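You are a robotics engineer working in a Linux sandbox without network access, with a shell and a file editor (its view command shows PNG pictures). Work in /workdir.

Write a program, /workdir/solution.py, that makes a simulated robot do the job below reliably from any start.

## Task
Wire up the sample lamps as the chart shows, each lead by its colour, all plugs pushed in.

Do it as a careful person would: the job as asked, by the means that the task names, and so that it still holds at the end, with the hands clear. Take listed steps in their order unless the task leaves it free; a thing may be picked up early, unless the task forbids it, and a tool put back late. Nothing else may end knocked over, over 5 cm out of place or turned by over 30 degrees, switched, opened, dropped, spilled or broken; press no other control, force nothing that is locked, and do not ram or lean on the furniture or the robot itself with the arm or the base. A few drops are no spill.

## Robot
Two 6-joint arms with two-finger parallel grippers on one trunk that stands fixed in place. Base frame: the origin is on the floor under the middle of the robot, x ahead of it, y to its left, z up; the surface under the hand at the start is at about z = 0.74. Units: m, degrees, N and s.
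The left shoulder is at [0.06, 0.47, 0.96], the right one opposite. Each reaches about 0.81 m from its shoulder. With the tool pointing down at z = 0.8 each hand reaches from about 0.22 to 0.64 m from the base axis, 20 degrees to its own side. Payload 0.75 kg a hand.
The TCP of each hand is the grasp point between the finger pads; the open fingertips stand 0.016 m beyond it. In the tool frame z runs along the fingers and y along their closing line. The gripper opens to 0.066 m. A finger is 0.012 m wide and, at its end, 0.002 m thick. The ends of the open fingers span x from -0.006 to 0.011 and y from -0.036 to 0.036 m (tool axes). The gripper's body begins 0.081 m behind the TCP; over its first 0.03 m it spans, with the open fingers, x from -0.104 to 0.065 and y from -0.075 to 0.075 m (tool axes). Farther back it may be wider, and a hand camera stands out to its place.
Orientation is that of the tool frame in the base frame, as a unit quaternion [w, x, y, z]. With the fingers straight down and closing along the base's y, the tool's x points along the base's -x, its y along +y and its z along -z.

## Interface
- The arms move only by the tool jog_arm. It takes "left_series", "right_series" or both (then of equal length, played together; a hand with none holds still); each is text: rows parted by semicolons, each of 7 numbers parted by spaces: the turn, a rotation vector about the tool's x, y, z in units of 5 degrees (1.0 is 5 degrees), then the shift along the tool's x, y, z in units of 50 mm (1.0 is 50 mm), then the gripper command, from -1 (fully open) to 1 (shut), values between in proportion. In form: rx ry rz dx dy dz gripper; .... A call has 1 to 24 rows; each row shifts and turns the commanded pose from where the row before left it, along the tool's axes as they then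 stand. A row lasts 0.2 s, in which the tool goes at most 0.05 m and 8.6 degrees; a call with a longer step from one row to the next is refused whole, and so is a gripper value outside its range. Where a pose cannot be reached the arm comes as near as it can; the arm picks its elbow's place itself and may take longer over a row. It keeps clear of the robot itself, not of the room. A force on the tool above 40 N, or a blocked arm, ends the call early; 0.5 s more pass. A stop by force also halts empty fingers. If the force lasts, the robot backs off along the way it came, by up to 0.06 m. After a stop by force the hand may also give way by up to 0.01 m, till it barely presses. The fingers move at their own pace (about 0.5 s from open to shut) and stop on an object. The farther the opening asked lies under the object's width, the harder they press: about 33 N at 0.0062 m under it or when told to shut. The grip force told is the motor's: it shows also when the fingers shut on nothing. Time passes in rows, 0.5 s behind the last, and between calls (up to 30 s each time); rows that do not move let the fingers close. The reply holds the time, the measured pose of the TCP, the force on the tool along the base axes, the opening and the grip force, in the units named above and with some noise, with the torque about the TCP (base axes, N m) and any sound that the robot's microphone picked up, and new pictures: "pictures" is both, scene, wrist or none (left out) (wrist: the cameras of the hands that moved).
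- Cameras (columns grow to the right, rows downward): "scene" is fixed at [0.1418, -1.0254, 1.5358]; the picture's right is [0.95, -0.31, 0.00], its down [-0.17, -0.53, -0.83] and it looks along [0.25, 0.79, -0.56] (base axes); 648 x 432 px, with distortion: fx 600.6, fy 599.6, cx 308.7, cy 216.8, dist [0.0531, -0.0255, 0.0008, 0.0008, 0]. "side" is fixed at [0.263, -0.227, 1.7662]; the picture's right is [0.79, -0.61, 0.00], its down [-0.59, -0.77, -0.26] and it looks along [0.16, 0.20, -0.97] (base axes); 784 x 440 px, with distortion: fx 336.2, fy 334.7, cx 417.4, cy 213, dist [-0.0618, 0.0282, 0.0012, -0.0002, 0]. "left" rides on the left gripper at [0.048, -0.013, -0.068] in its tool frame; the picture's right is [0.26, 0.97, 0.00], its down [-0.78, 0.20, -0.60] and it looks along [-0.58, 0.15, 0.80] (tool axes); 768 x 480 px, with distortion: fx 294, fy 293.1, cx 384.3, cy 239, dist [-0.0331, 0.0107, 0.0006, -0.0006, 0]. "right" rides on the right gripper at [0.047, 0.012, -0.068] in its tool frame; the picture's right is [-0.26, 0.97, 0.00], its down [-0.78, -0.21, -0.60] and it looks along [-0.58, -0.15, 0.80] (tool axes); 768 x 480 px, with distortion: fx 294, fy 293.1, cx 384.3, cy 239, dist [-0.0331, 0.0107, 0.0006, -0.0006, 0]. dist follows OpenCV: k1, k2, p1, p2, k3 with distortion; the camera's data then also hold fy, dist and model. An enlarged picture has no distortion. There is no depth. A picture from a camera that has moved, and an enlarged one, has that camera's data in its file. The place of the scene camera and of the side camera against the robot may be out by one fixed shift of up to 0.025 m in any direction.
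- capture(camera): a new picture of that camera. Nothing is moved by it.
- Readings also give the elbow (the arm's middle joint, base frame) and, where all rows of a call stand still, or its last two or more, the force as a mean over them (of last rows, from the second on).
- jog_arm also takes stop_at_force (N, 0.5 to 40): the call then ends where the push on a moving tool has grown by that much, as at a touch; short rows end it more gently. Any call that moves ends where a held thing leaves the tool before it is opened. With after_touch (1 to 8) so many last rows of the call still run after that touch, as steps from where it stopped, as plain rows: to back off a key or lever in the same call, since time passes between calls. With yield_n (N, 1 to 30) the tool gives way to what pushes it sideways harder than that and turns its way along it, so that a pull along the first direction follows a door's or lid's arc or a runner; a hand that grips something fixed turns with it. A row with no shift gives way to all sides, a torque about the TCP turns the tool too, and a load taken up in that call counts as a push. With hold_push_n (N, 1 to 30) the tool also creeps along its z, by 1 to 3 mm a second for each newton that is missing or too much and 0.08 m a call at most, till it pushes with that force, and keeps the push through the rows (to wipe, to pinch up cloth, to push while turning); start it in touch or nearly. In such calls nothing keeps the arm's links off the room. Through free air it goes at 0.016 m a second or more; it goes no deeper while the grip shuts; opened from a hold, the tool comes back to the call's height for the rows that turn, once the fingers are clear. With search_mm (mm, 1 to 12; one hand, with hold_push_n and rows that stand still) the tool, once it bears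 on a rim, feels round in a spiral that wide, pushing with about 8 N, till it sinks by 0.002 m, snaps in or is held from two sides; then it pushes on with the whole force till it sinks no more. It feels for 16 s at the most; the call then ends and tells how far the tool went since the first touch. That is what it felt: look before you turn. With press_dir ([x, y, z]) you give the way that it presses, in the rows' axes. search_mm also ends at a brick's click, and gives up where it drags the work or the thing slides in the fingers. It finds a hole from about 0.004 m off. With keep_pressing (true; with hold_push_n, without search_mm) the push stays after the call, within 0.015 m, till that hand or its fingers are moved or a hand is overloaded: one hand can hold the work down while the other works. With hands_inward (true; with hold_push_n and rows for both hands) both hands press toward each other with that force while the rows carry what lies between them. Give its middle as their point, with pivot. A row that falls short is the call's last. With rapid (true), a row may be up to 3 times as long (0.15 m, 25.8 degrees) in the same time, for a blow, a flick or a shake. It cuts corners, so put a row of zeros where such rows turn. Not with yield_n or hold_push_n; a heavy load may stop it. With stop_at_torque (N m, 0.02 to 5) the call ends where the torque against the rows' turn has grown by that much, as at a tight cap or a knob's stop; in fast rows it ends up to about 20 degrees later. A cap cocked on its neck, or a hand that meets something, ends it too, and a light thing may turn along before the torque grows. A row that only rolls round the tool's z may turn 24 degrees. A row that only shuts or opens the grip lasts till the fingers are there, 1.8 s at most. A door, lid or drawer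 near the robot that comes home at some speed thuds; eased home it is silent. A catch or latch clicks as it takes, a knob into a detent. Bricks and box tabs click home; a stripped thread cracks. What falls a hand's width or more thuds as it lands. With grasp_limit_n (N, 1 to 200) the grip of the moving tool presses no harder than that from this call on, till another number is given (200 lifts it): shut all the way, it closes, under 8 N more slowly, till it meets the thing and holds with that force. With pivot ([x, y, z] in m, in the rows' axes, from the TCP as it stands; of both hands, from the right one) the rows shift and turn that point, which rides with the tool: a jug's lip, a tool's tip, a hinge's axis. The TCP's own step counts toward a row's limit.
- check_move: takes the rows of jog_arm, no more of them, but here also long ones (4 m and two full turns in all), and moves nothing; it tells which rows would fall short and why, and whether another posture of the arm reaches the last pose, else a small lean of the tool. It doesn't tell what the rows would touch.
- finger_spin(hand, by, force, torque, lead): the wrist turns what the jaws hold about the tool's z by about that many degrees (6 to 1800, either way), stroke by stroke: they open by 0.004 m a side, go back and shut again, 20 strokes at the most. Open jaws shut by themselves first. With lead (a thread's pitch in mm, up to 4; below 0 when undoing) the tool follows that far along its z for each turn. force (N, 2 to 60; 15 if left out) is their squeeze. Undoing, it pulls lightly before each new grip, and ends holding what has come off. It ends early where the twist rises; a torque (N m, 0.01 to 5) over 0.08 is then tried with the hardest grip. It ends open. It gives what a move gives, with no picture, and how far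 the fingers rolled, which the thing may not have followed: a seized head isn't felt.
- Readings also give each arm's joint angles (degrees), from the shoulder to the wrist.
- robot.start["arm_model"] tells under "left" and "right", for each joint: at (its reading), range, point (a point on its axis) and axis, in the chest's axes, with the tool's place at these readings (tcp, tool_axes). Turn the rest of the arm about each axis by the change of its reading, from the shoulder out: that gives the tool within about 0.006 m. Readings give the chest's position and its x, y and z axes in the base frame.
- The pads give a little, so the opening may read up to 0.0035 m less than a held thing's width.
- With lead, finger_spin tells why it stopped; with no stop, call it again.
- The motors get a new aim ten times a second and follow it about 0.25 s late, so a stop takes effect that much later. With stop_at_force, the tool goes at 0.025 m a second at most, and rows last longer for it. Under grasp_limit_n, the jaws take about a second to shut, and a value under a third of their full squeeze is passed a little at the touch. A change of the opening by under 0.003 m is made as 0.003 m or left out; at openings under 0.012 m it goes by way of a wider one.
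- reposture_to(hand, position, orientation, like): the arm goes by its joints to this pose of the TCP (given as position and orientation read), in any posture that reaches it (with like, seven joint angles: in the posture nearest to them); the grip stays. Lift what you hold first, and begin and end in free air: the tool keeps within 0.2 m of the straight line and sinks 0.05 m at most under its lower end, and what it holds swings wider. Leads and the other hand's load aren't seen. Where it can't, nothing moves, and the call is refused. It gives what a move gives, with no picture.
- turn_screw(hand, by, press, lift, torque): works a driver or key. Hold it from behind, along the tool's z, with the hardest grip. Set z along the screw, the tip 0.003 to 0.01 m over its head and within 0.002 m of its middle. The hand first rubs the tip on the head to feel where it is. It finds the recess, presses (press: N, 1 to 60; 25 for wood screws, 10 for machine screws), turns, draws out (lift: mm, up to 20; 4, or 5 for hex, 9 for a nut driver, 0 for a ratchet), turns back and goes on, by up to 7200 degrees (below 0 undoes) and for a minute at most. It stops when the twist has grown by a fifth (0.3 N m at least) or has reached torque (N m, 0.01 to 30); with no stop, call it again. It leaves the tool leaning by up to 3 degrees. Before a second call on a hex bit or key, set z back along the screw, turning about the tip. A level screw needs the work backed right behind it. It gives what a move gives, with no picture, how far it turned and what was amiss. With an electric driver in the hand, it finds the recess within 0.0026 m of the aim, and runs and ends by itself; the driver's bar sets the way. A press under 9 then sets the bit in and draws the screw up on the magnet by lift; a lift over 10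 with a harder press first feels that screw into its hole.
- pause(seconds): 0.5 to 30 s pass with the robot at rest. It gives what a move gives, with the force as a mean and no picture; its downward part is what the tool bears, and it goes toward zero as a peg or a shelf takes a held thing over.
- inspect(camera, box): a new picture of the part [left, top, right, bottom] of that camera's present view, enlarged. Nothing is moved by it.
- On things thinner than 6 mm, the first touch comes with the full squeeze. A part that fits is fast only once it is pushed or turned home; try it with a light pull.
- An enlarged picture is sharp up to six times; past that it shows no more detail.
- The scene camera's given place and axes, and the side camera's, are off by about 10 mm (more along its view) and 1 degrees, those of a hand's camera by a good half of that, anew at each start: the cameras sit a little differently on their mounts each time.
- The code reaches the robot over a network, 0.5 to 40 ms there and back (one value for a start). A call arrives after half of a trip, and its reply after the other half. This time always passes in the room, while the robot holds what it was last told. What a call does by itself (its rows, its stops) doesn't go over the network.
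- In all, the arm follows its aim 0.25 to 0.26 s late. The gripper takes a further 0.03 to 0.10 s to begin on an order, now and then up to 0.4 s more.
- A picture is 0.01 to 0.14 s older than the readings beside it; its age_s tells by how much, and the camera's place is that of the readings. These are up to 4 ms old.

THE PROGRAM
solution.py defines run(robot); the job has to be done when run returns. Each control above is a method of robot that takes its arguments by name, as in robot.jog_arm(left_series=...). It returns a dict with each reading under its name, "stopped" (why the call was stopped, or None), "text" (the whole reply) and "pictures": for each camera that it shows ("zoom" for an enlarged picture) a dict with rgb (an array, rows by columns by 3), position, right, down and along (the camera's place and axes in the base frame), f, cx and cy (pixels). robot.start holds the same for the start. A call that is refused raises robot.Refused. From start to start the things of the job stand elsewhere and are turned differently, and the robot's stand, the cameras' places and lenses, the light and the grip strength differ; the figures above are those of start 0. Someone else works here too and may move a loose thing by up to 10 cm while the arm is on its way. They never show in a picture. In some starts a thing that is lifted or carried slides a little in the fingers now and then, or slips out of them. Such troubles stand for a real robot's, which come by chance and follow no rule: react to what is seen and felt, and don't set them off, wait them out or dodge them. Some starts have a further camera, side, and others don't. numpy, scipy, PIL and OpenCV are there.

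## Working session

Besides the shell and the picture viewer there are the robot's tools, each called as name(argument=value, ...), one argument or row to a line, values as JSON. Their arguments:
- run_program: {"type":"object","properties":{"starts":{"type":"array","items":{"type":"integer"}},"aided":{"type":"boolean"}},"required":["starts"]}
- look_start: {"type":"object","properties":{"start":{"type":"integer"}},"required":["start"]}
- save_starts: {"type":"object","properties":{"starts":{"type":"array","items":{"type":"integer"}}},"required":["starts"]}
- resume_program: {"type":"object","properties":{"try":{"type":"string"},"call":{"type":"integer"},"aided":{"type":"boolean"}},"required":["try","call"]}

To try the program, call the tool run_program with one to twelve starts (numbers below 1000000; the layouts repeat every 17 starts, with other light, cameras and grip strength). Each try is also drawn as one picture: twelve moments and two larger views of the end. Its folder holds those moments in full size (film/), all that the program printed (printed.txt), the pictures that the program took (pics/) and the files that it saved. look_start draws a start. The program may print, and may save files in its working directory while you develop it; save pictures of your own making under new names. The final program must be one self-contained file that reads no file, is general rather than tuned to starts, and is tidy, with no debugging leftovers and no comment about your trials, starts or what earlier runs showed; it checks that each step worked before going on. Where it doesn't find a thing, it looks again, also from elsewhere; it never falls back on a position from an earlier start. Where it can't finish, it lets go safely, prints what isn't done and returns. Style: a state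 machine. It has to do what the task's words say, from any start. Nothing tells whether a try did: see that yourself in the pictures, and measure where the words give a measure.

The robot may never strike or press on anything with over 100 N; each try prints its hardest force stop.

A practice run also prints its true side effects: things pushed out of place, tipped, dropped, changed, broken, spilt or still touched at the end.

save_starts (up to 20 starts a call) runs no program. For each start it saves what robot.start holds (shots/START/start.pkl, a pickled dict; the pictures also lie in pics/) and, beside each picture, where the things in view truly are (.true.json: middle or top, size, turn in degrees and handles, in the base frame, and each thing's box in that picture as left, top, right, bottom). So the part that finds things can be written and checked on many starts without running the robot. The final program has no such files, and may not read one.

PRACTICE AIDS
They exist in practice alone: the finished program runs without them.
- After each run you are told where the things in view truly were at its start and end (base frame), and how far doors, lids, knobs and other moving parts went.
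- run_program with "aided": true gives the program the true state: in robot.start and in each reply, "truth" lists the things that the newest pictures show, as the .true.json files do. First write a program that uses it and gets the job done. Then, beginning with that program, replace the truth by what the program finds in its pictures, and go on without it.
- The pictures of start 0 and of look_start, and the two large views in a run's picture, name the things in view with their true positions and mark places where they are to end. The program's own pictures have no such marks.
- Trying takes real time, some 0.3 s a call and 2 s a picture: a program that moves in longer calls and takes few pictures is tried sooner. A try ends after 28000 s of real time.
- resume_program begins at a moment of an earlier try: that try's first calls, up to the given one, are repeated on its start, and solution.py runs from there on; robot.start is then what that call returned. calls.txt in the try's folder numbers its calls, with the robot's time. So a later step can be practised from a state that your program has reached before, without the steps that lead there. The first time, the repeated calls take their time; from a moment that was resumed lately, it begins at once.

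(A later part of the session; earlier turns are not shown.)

View /workdir/v/m_scene_0.png

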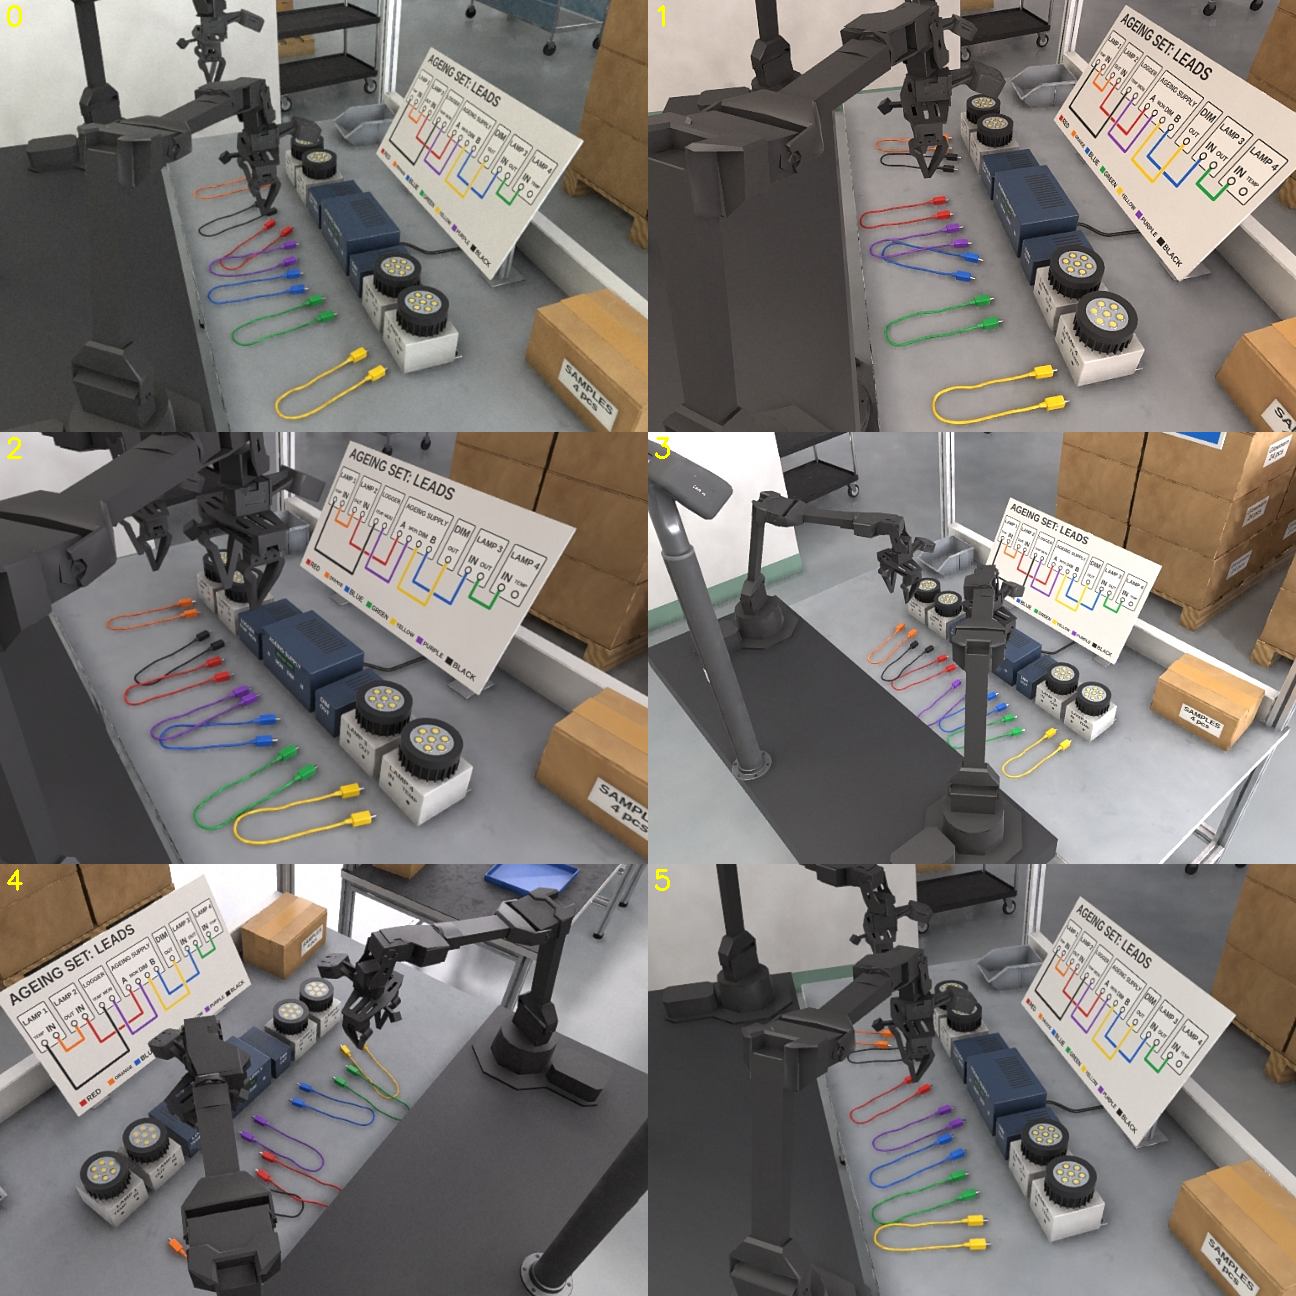

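View /workdir/v/m_scene_1.png

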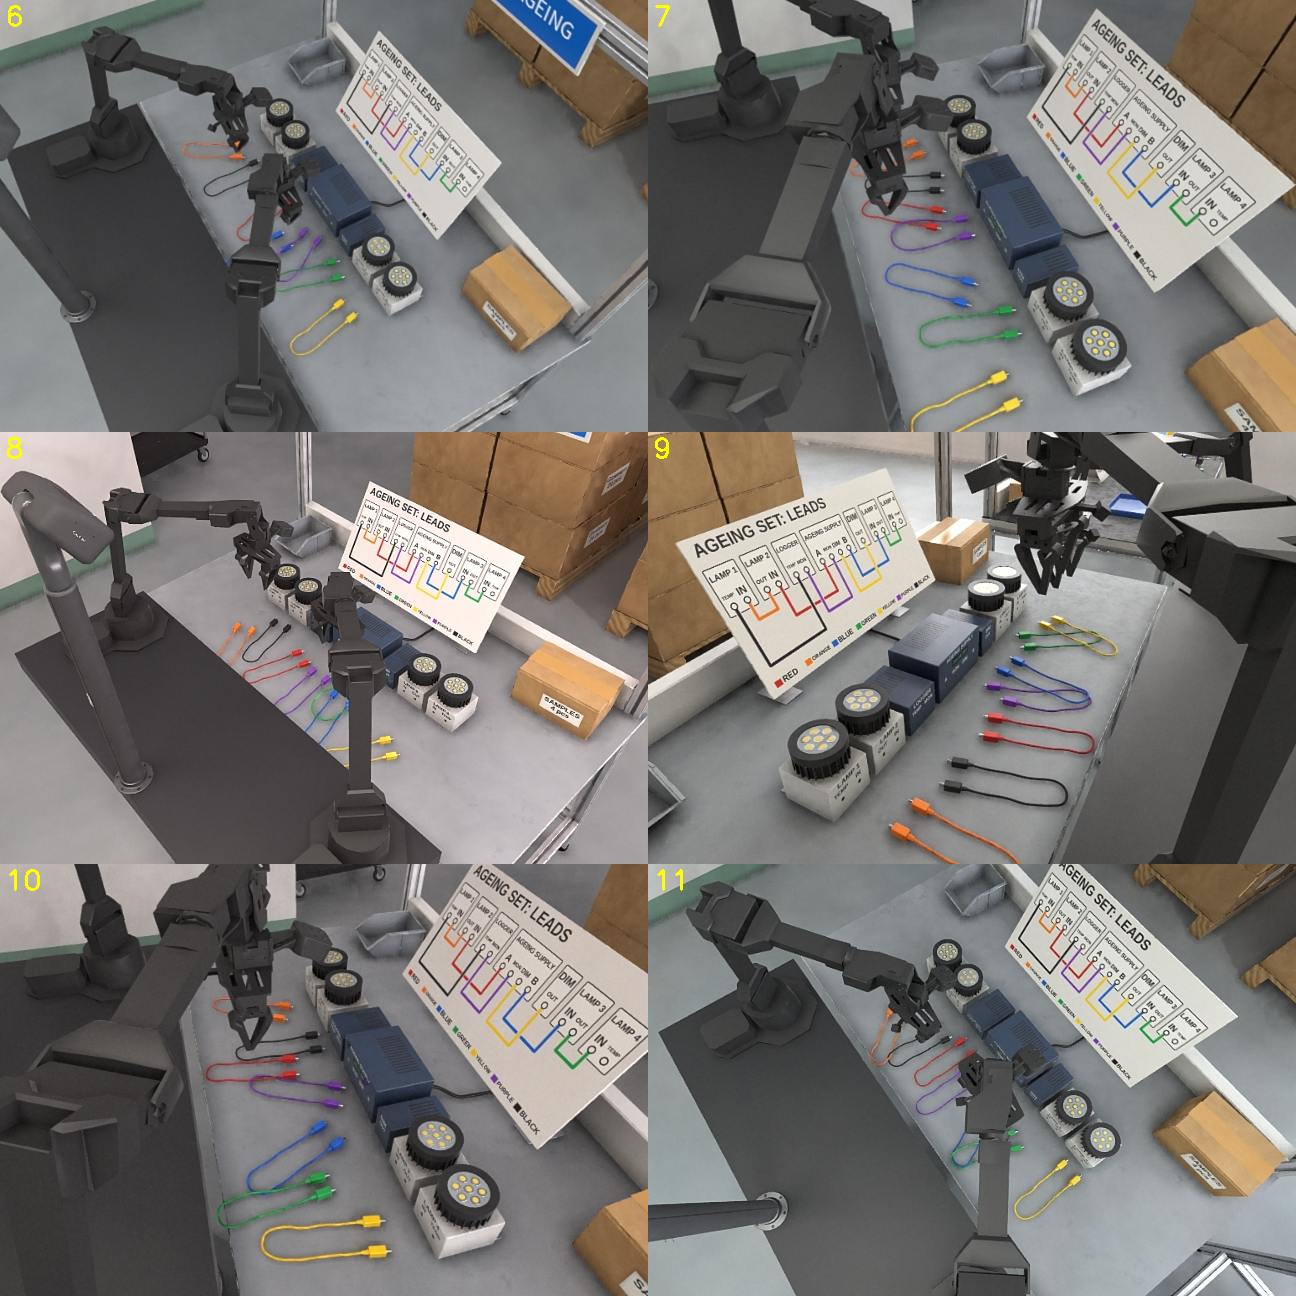

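View /workdir/v/m_scene_2.png

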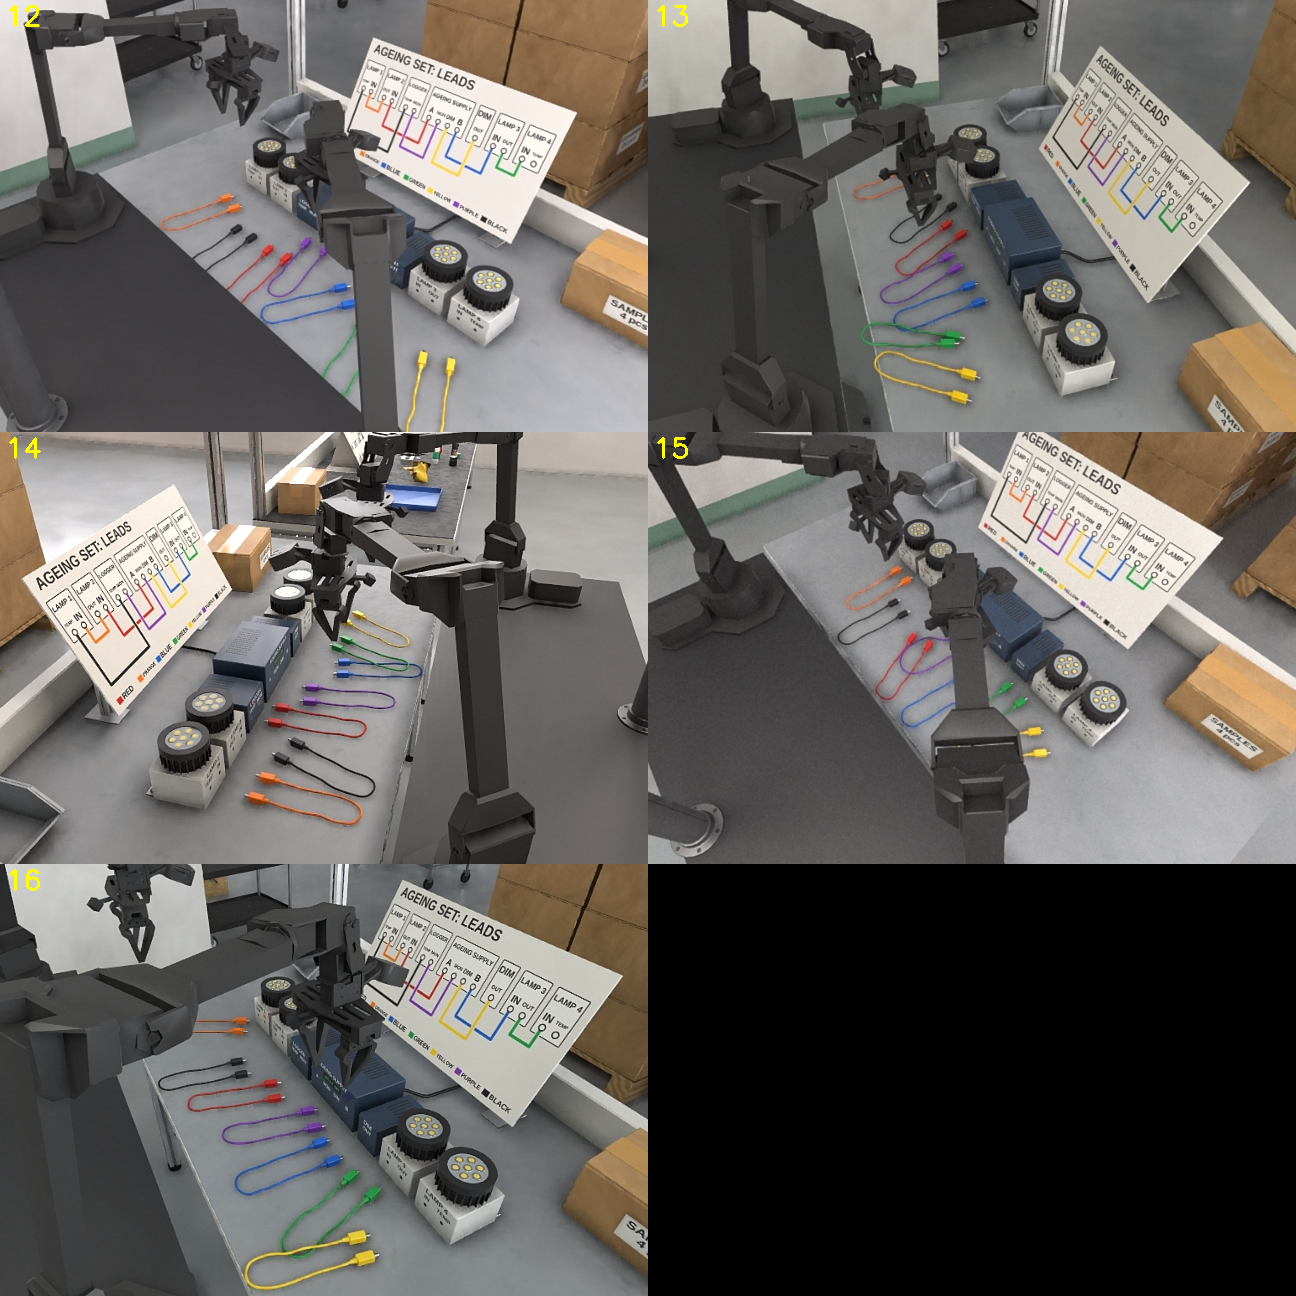

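View /workdir/v/m_right_0.png

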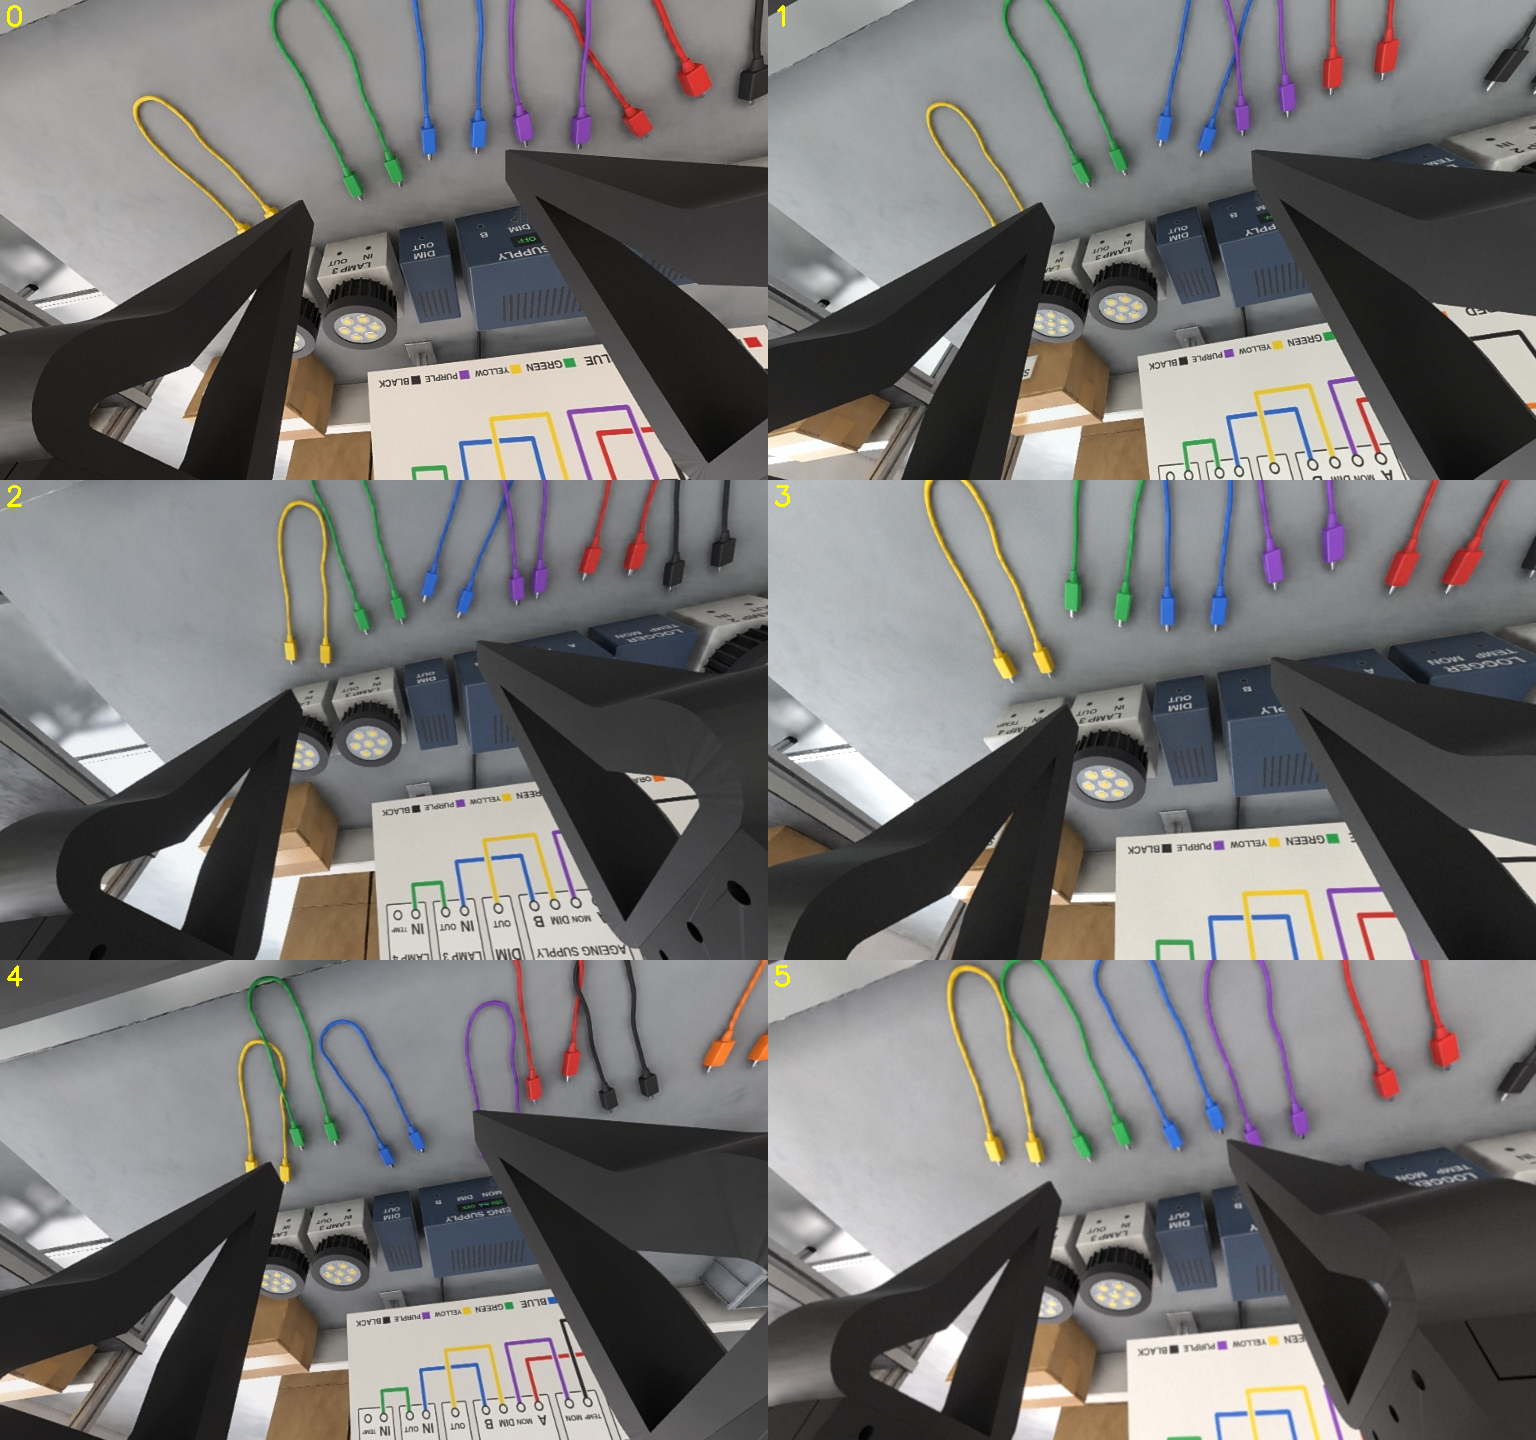

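```bash
cd /workdir && python3 -c "
import json,glob,collections
names=collections.Counter()
for s in range(17):
    seen={}
    for f in glob.glob(f'shots/{s}/pics/*.true.json'):
        for t in json.load(open(f))['things']:
            seen[(t['name'],tuple(t['centre']))]=t
    for k in seen: names[k[0]]+=1
    print(s,' '.join(f\"{k[0][:3]}({k[1][0]:.3f},{k[1][1]:.3f},{k[1][2]:.3f},{t['yaw']+90:.0f})\" for k,t in sorted(seen.items(),key=lambda kv:-kv[0][1][1]) if 'plug' in k[0]))
print(names)
"
```

```text
0 ora(0.429,0.391,0.747,7) ora(0.435,0.340,0.747,7) red(0.402,0.140,0.747,34) red(0.432,0.098,0.747,35) blu(0.403,-0.062,0.747,-6) blu(0.397,-0.114,0.747,-6) gre(0.422,-0.158,0.747,7) gre(0.428,-0.210,0.747,7) yel(0.450,-0.323,0.747,17) yel(0.465,-0.373,0.747,17)
1 ora(0.458,0.374,0.747,-12) ora(0.447,0.323,0.747,-13) red(0.392,0.112,0.747,-1) red(0.391,0.060,0.747,-1) blu(0.419,-0.081,0.747,-31) blu(0.391,-0.125,0.747,-28) gre(0.410,-0.190,0.747,1) gre(0.411,-0.242,0.747,1) yel(0.467,-0.351,0.747,-3) yel(0.465,-0.403,0.747,-3)
2 ora(0.470,0.276,0.747,-11) ora(0.460,0.225,0.747,-11) red(0.427,0.029,0.747,-4) red(0.419,-0.023,0.747,-11) blu(0.434,-0.176,0.747,-26) blu(0.403,-0.218,0.747,-26) gre(0.423,-0.263,0.747,4) gre(0.426,-0.315,0.747,4) yel(0.463,-0.382,0.747,-19) yel(0.446,-0.431,0.747,-19)
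3 ora(0.438,0.288,0.747,16) ora(0.447,0.239,0.747,13) red(0.437,0.079,0.747,-10) red(0.428,0.027,0.747,-10) blu(0.434,-0.141,0.747,-11) blu(0.424,-0.192,0.747,-11) gre(0.410,-0.236,0.747,-23) gre(0.390,-0.284,0.747,-23) yel(0.453,-0.347,0.747,-3) yel(0.451,-0.399,0.747,-3)
4 ora(0.385,0.343,0.747,-5) ora(0.380,0.292,0.747,-5) red(0.355,0.115,0.747,0) red(0.377,0.072,0.747,10) blu(0.420,-0.088,0.747,16) blu(0.436,-0.136,0.747,12) gre(0.380,-0.203,0.747,-1) gre(0.377,-0.254,0.748,-4) yel(0.431,-0.296,0.747,-22) yel(0.411,-0.345,0.747,-22)
5 ora(0.388,0.349,0.747,-29) ora(0.362,0.304,0.747,-29) red(0.393,0.143,0.747,23) red(0.414,0.095,0.747,23) blu(0.409,-0.080,0.747,12) blu(0.420,-0.131,0.747,12) gre(0.403,-0.189,0.747,5) gre(0.407,-0.241,0.747,5) yel(0.399,-0.302,0.747,-15) yel(0.385,-0.352,0.747,-15)
6 ora(0.416,0.360,0.747,-32) ora(0.388,0.315,0.747,-32) red(0.424,0.125,0.747,20) red(0.442,0.076,0.747,20) blu(0.363,-0.009,0.747,1) blu(0.364,-0.061,0.747,1) gre(0.456,-0.167,0.747,-16) gre(0.443,-0.217,0.747,-16) yel(0.406,-0.288,0.747,10) yel(0.416,-0.340,0.747,10)
7 ora(0.425,0.317,0.747,7) ora(0.431,0.265,0.747,7) red(0.415,0.067,0.747,-33) red(0.387,0.023,0.747,-33) blu(0.413,-0.145,0.747,-39) blu(0.380,-0.185,0.747,-39) gre(0.460,-0.236,0.747,-13) gre(0.449,-0.286,0.747,-13) yel(0.391,-0.355,0.747,2) yel(0.393,-0.407,0.747,2)
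8 ora(0.343,0.343,0.747,26) ora(0.366,0.296,0.747,26) red(0.405,0.123,0.747,-17) red(0.390,0.073,0.747,-17) blu(0.373,-0.075,0.747,15) gre(0.451,-0.078,0.747,0) blu(0.387,-0.125,0.747,15) gre(0.451,-0.130,0.747,0) yel(0.359,-0.284,0.747,-31) yel(0.332,-0.328,0.747,-31)
9 ora(0.409,0.408,0.747,-2) ora(0.407,0.356,0.747,-2) red(0.377,0.164,0.747,16) red(0.392,0.114,0.747,16) blu(0.440,-0.032,0.747,-10) blu(0.427,-0.082,0.747,-13) gre(0.426,-0.150,0.747,36) gre(0.458,-0.192,0.747,37) yel(0.428,-0.259,0.748,-17) yel(0.409,-0.301,0.747,-14)
10 ora(0.435,0.372,0.747,-29) ora(0.410,0.326,0.747,-29) red(0.397,0.175,0.747,-10) red(0.386,0.124,0.747,-6) blu(0.405,-0.034,0.747,23) blu(0.426,-0.081,0.747,23) gre(0.369,-0.145,0.747,3) gre(0.371,-0.177,0.747,6) yel(0.432,-0.248,0.747,-11) yel(0.422,-0.299,0.747,-12)
11 ora(0.332,0.338,0.747,35) ora(0.359,0.294,0.747,33) red(0.452,0.124,0.747,0) red(0.452,0.072,0.747,0) blu(0.385,-0.074,0.747,25) blu(0.404,-0.121,0.747,22) gre(0.401,-0.188,0.747,-18) gre(0.389,-0.231,0.747,-21) yel(0.464,-0.339,0.747,2) yel(0.466,-0.391,0.747,2)
12 ora(0.419,0.407,0.747,-10) ora(0.409,0.356,0.747,-10) red(0.370,0.168,0.747,15) red(0.384,0.117,0.747,15) blu(0.411,-0.035,0.747,-25) blu(0.389,-0.082,0.747,-25) gre(0.371,-0.137,0.747,17) gre(0.386,-0.187,0.747,17) yel(0.393,-0.279,0.747,31) yel(0.420,-0.323,0.747,31)
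13 ora(0.457,0.284,0.747,16) ora(0.471,0.234,0.747,16) red(0.483,0.028,0.747,32) red(0.507,-0.016,0.747,28) blu(0.476,-0.179,0.747,8) blu(0.482,-0.231,0.747,9) gre(0.407,-0.301,0.747,-28) gre(0.391,-0.315,0.747,-15) yel(0.410,-0.395,0.747,-36) yel(0.379,-0.438,0.747,-36)
14 ora(0.433,0.296,0.747,-2) ora(0.430,0.244,0.747,-3) red(0.469,0.090,0.747,2) red(0.471,0.038,0.747,2) blu(0.376,-0.121,0.747,15) blu(0.385,-0.170,0.747,17) gre(0.415,-0.228,0.747,-21) gre(0.402,-0.271,0.747,-24) yel(0.425,-0.360,0.747,-28) yel(0.401,-0.406,0.747,-28)
15 ora(0.467,0.396,0.747,1) ora(0.468,0.344,0.747,1) red(0.362,0.163,0.747,23) red(0.383,0.115,0.747,23) blu(0.394,-0.010,0.747,-6) blu(0.388,-0.062,0.747,-6) gre(0.461,-0.103,0.747,-1) gre(0.459,-0.156,0.747,-2) yel(0.435,-0.229,0.747,-31) yel(0.409,-0.274,0.747,-33)
16 ora(0.521,0.295,0.747,-31) ora(0.494,0.250,0.747,-31) red(0.478,0.015,0.747,-16) red(0.464,-0.035,0.747,-16) blu(0.485,-0.197,0.747,-2) blu(0.483,-0.249,0.747,-2) gre(0.492,-0.297,0.747,16) gre(0.506,-0.347,0.747,14) yel(0.435,-0.406,0.748,-13) yel(0.427,-0.442,0.747,-12)
Counter({'red plug': 34, 'orange plug': 34, 'blue plug': 34, 'green plug': 34, 'yellow plug': 34, 'red lead': 17, 'orange lead': 17, 'blue lead': 17, 'green lead': 17, 'yellow lead': 17, 'purple lead': 17})
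```

look_start(
  start=9,
)

```text
time_s: 0.0
left_position: [0.2961, 0.1941, 1.1064]
left_orientation: [-0.003, 0.001, 1.0, 0.004]
left_wrist_force: [-0.5, 0.5, 0.3]
left_ft_torque: [0.03, 0.04, -0.01]
left_finger_gap: 0.066
left_grasp_force: 0.1
left_joint angles: [49.4, 1.9, 0.0, 78.9, 0.1, 99.9, 49.3]
left_elbow: [0.105, 0.4171, 1.2581]
right_position: [0.3497, -0.0535, 0.9905]
right_orientation: [-0.003, -0.001, 1.0, -0.006]
right_wrist_force: [-0.6, -0.6, -0.1]
right_ft_torque: [0.02, -0.01, 0.0]
right_finger_gap: 0.066
right_grasp_force: 0.1
right_joint angles: [55.2, 32.3, 0.0, 56.1, 0.0, 92.5, 55.1]
right_elbow: [0.18, -0.2969, 1.1821]
chest position: [-0.0, -0.0001, 0.9601]
chest axes: [[1.0, -0.0002, 0.0], [0.0002, 1.0, 0.0], [0.0, 0.0, 1.0]]
pictures: runs/002_start9/pics/000_scene.png, runs/002_start9/pics/000_right.png, runs/002_start9/pics/000_left.png, runs/002_start9/pics/000_side.png
```

```bash
cd /workdir && mkdir -p dev && cat > dev/base.py <<'EOF'
import numpy as np, pickle, time, os, sys
from scipy.spatial.transform import Rotation as Rot
np.set_printoptions(precision=4, suppress=True, linewidth=160)
LOG=[]
def pose(r,h):
    w,x,y,z=r[h+'_orientation']
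    return np.array(r[h+'_position'],float), Rot.from_quat([x,y,z,w]).as_matrix()
DOWN=np.diag([-1.,1,-1])
def ori(yaw=0,pitch=0):
    return Rot.from_euler('z',yaw,degrees=True).as_matrix()@Rot.from_euler('y',-pitch,degrees=True).as_matrix()@DOWN
class Arm:
    def __init__(s,robot,h):
        s.robot=robot;s.h=h;s.r=robot.start
        s.p,s.R=pose(s.r,h);s.g=-1
    def rows(s,p,R,step=0.04,turn=7,hold=0):
        rv=Rot.from_matrix(s.R.T@R).as_rotvec()
        n=max(1,int(np.ceil(max(np.linalg.norm(p-s.p)/step,np.degrees(np.linalg.norm(rv))/turn))))
        out=[];Rc=s.R.copy()
        for i in range(n):
            d=Rc.T@(p-s.p)/n
            out.append(list(np.degrees(rv)/n/5)+list(d/0.05)+[s.g])
            Rc=Rc@Rot.from_rotvec(rv/n).as_matrix()
        out+= [[0]*6+[s.g]]*hold
        return out
    def go(s,p,R=None,step=0.04,turn=7,hold=0,**kw):
        p=np.array(p,float);R=s.R if R is None else R
        rows=s.rows(p,R,step,turn,hold)
        for k in range(0,len(rows),24):
            txt='; '.join(' '.join(f'{v:.5f}' for v in r) for r in rows[k:k+24])
            s.r=s.robot.jog_arm(**{s.h+'_series':txt},**kw)
            LOG.append(('go',s.h,p,R,s.r))
        s.p,s.R=p,R
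        m,Rm=pose(s.r,s.h)
        print(f"t={s.r['time_s']:.1f} {s.h} cmd",p,'err',np.round((m-p)*1000,1),'rot',np.round(np.degrees(Rot.from_matrix(Rm@R.T).as_rotvec()),2),'F',s.r[s.h+'_wrist_force'],'gap',s.r[s.h+'_finger_gap'],s.r[s.h+'_grasp_force'],s.r['stopped'])
        return s.r
def dump():
    pickle.dump(LOG,open('log.pkl','wb'))
EOF
cat > dev/e1.py <<'EOF'
def run(robot):
    print(os.getcwd(), os.listdir('.'), os.path.exists('/workdir/dev'), [a for a in dir(robot) if a[0]!='_'])
    print(robot.start.get('truth'))
    L=Arm(robot,'left');Rr=Arm(robot,'right')
    L.go([0.3,0.36,1.05],ori(0,20))
    Rr.go([0.33,-0.13,0.90],ori(0,20),pictures='wrist')
    print(Rr.r['text'])
    Rr.go(Rr.p,hold=2)
    print(Rr.r['text'])
    Rr.go([0.40,-0.13,0.84],ori(0,20),pictures='both')
    r=robot.inspect(camera='right',box=[300,100,492,220]);LOG.append(('insp',r));print(r['text'],{k:(v if k!='rgb' else v.shape) for k,v in r['pictures']['zoom'].items()})
    Rr.go([0.40,-0.02,0.84],ori(0,30),pictures='both')
    r=robot.inspect(camera='right',box=[300,100,492,292]);LOG.append(('insp',r));print(r['text'],{k:(v if k!='rgb' else v.shape) for k,v in r['pictures']['zoom'].items()})
    Rr.go([0.40,-0.25,0.84],ori(0,30),pictures='wrist')
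    r=robot.inspect(camera='right',box=[0,0,768,480]);LOG.append(('insp',r));print(r['text'],{k:(v if k!='rgb' else v.shape) for k,v in r['pictures']['zoom'].items()})
    for i in range(6):
        Rr.go(Rr.p+[0,0.002,0])
    for i in range(6):
        Rr.go(Rr.p+[0,-0.002,0])
    for i in range(6):
        Rr.go(Rr.p+[0,0,0.002])
    for i in range(6):
        Rr.go(Rr.p+[0,0,-0.002])
    for i in range(6):
        Rr.go(Rr.p+[0.002,0,0])
    for i in range(6):
        Rr.go(Rr.p+[-0.002,0,0])
    Rr.g=0.6
    Rr.go(Rr.p,hold=3,pictures='wrist')
    L.go([0.40,0.22,0.84],ori(0,30),pictures='wrist')
    L.go([0.40,0.1,0.84],ori(0,40),pictures='both')
    print(robot.check_move(left_series='0 0 0 0 0 1 -1;0 0 0 0 -5 0 -1'))
    dump()
EOF
cat dev/base.py dev/e1.py > solution.py
```

```text
(no output)
```

run_program(
  starts=[0],
  aided=true,
)

```text
start 0: the program ran to its end; ended at 40 s after 49 calls; force stops 0; side effects: none; picture: runs/003_start0/film.png
truly, at the start (base frame, m): red lead middle [0.329, 0.059, 0.742]; red plug middle [0.402, 0.14, 0.747], turned -56.0 degrees; red plug middle [0.432, 0.098, 0.747], turned -55.0 degrees; orange lead middle [0.326, 0.353, 0.742]; orange plug middle [0.429, 0.391, 0.747], turned -83.0 degrees; orange plug middle [0.435, 0.34, 0.747], turned -83.0 degrees; blue lead middle [0.294, -0.078, 0.742]; blue plug middle [0.403, -0.062, 0.747], turned -96.0 degrees; blue plug middle [0.397, -0.114, 0.747], turned -96.0 degrees; green lead middle [0.319, -0.197, 0.742]; green plug middle [0.422, -0.158, 0.747], turned -83.0 degrees; green plug middle [0.428, -0.21, 0.747], turned -83.0 degrees; yellow lead middle [0.355, -0.379, 0.742]; yellow plug middle [0.45, -0.323, 0.747], turned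 -73.0 degrees; yellow plug middle [0.465, -0.373, 0.747], turned -73.0 degrees; purple lead middle [0.31, 0.011, 0.744]
truly, at the end (base frame, m): red lead middle [0.329, 0.059, 0.742]; red plug middle [0.402, 0.14, 0.747], turned -56.0 degrees; red plug middle [0.432, 0.098, 0.747], turned -55.0 degrees; orange lead middle [0.326, 0.353, 0.742]; orange plug middle [0.429, 0.391, 0.747], turned -83.0 degrees; orange plug middle [0.435, 0.34, 0.747], turned -83.0 degrees; blue lead middle [0.294, -0.078, 0.742]; blue plug middle [0.397, -0.114, 0.747], turned -96.0 degrees; green lead middle [0.319, -0.197, 0.742]; green plug middle [0.422, -0.158, 0.747], turned -83.0 degrees; green plug middle [0.428, -0.21, 0.747], turned -83.0 degrees; yellow lead middle [0.355, -0.379, 0.742]; yellow plug middle [0.45, -0.323, 0.747], turned -73.0 degrees; yellow plug middle [0.465, -0.373, 0.747], turned -73.0 degrees; purple lead middle [0.31, 0.011, 0.744]; purple plug middle [0.425, 0.042, 0.747], turned -86.0 degrees
tre': [0.329, 0.059, 0.742], 'corners': [[0.414, 0.086, 0.747], [0.384, 0.128, 0.747], [0.263, 0.036, 0.742], [0.285, 0.002, 0.742]], 'top_z': 0.747}, {'name': 'red plug', 'centre': [0.402, 0.14, 0.747], 'size': [0.014, 0.014, 0.048], 'yaw': -56.0, 'tilt': 90, 'foot_top_z': [0.74, 0.754]}, {'name': 'red plug', 'centre': [0.432, 0.098, 0.747], 'size': [0.014, 0.014, 0.048], 'yaw': -55.0, 'tilt': 90, 'foot_top_z': [0.74, 0.754]}, {'name': 'orange lead', 'centre': [0.326, 0.353, 0.742], 'corners': [[0.414, 0.337, 0.747], [0.408, 0.389, 0.747], [0.257, 0.366, 0.742], [0.26, 0.331, 0.742]], 'top_z': 0.747}, {'name': 'orange plug', 'centre': [0.429, 0.391, 0.747], 'size': [0.014, 0.014, 0.048], 'yaw': -83.0, 'tilt': 90, 'foot_top_z': [0.74, 0.754]}, {'name': 'orange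 plug', 'centre': [0.435, 0.34, 0.747], 'size': [0.014, 0.014, 0.048], 'yaw': -83.0, 'tilt': 90, 'foot_top_z': [0.74, 0.754]}, {'name': 'blue lead', 'centre': [0.294, -0.078, 0.742], 'corners': [[0.381, -0.06, 0.747], [0.231, -0.052, 0.742], [0.228, -0.095, 0.742], [0.376, -0.112, 0.747]], 'top_z': 0.747}, {'name': 'blue plug', 'centre': [0.397, -0.114, 0.747], 'size': [0.014, 0.014, 0.048], 'yaw': -96.0, 'tilt': 90, 'foot_top_z': [0.74, 0.754]}, {'name': 'green lead', 'centre': [0.319, -0.197, 0.742], 'corners': [[0.407, -0.212, 0.747], [0.4, -0.161, 0.747], [0.248, -0.19, 0.742], [0.254, -0.226, 0.742]], 'top_z': 0.747}, {'name': 'green plug', 'centre': [0.422, -0.158, 0.747], 'size': [0.014, 0.014, 0.048], 'yaw': -83.0, 'tilt': 90, 'foot_top_z': [0.74, 0.754]}, {'name': 'green plug', 'centre': [0.428, -0.21, 0.747], 'size': [0.014, 0.014, 0.048], 'yaw': -83.0, 'tilt': 90, 'foot_top_z': [0.74, 0.754]}, {'name': 'yellow lead', 'centre': [0.355, -0.379, 0.742], 'corners': [[0.444, -0.379, 0.747], [0.429, -0.33, 0.747], [0.284, -0.378, 0.742], [0.294, -0.412, 0.742]], 'top_z': 0.747}, {'name': 'yellow plug', 'centre': [0.45, -0.323, 0.747], 'size': [0.014, 0.014, 0.048], 'yaw': -73.0, 'tilt': 90, 'foot_top_z': [0.74, 0.754]}, {'name': 'yellow plug', 'centre': [0.465, -0.373, 0.747], 'size': [0.014, 0.014, 0.048], 'yaw': -73.0, 'tilt': 90, 'foot_top_z': [0.74, 0.754]}, {'name': 'purple lead', 'centre': [0.31, 0.011, 0.744], 'corners': [[0.386, -0.02, 0.747], [0.403, 0.041, 0.748], [0.245, 0.036, 0.745], [0.244, -0.002, 0.742]], 'top_z': 0.748}, {'name': 'purple plug', 'centre': [0.425, 0.042, 0.747], 'size': [0.014, 0.014, 0.048], 'yaw': -86.0, 'tilt': 89, 'foot_top_z': [0.74, 0.755]}], 'pictures': {}}
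```

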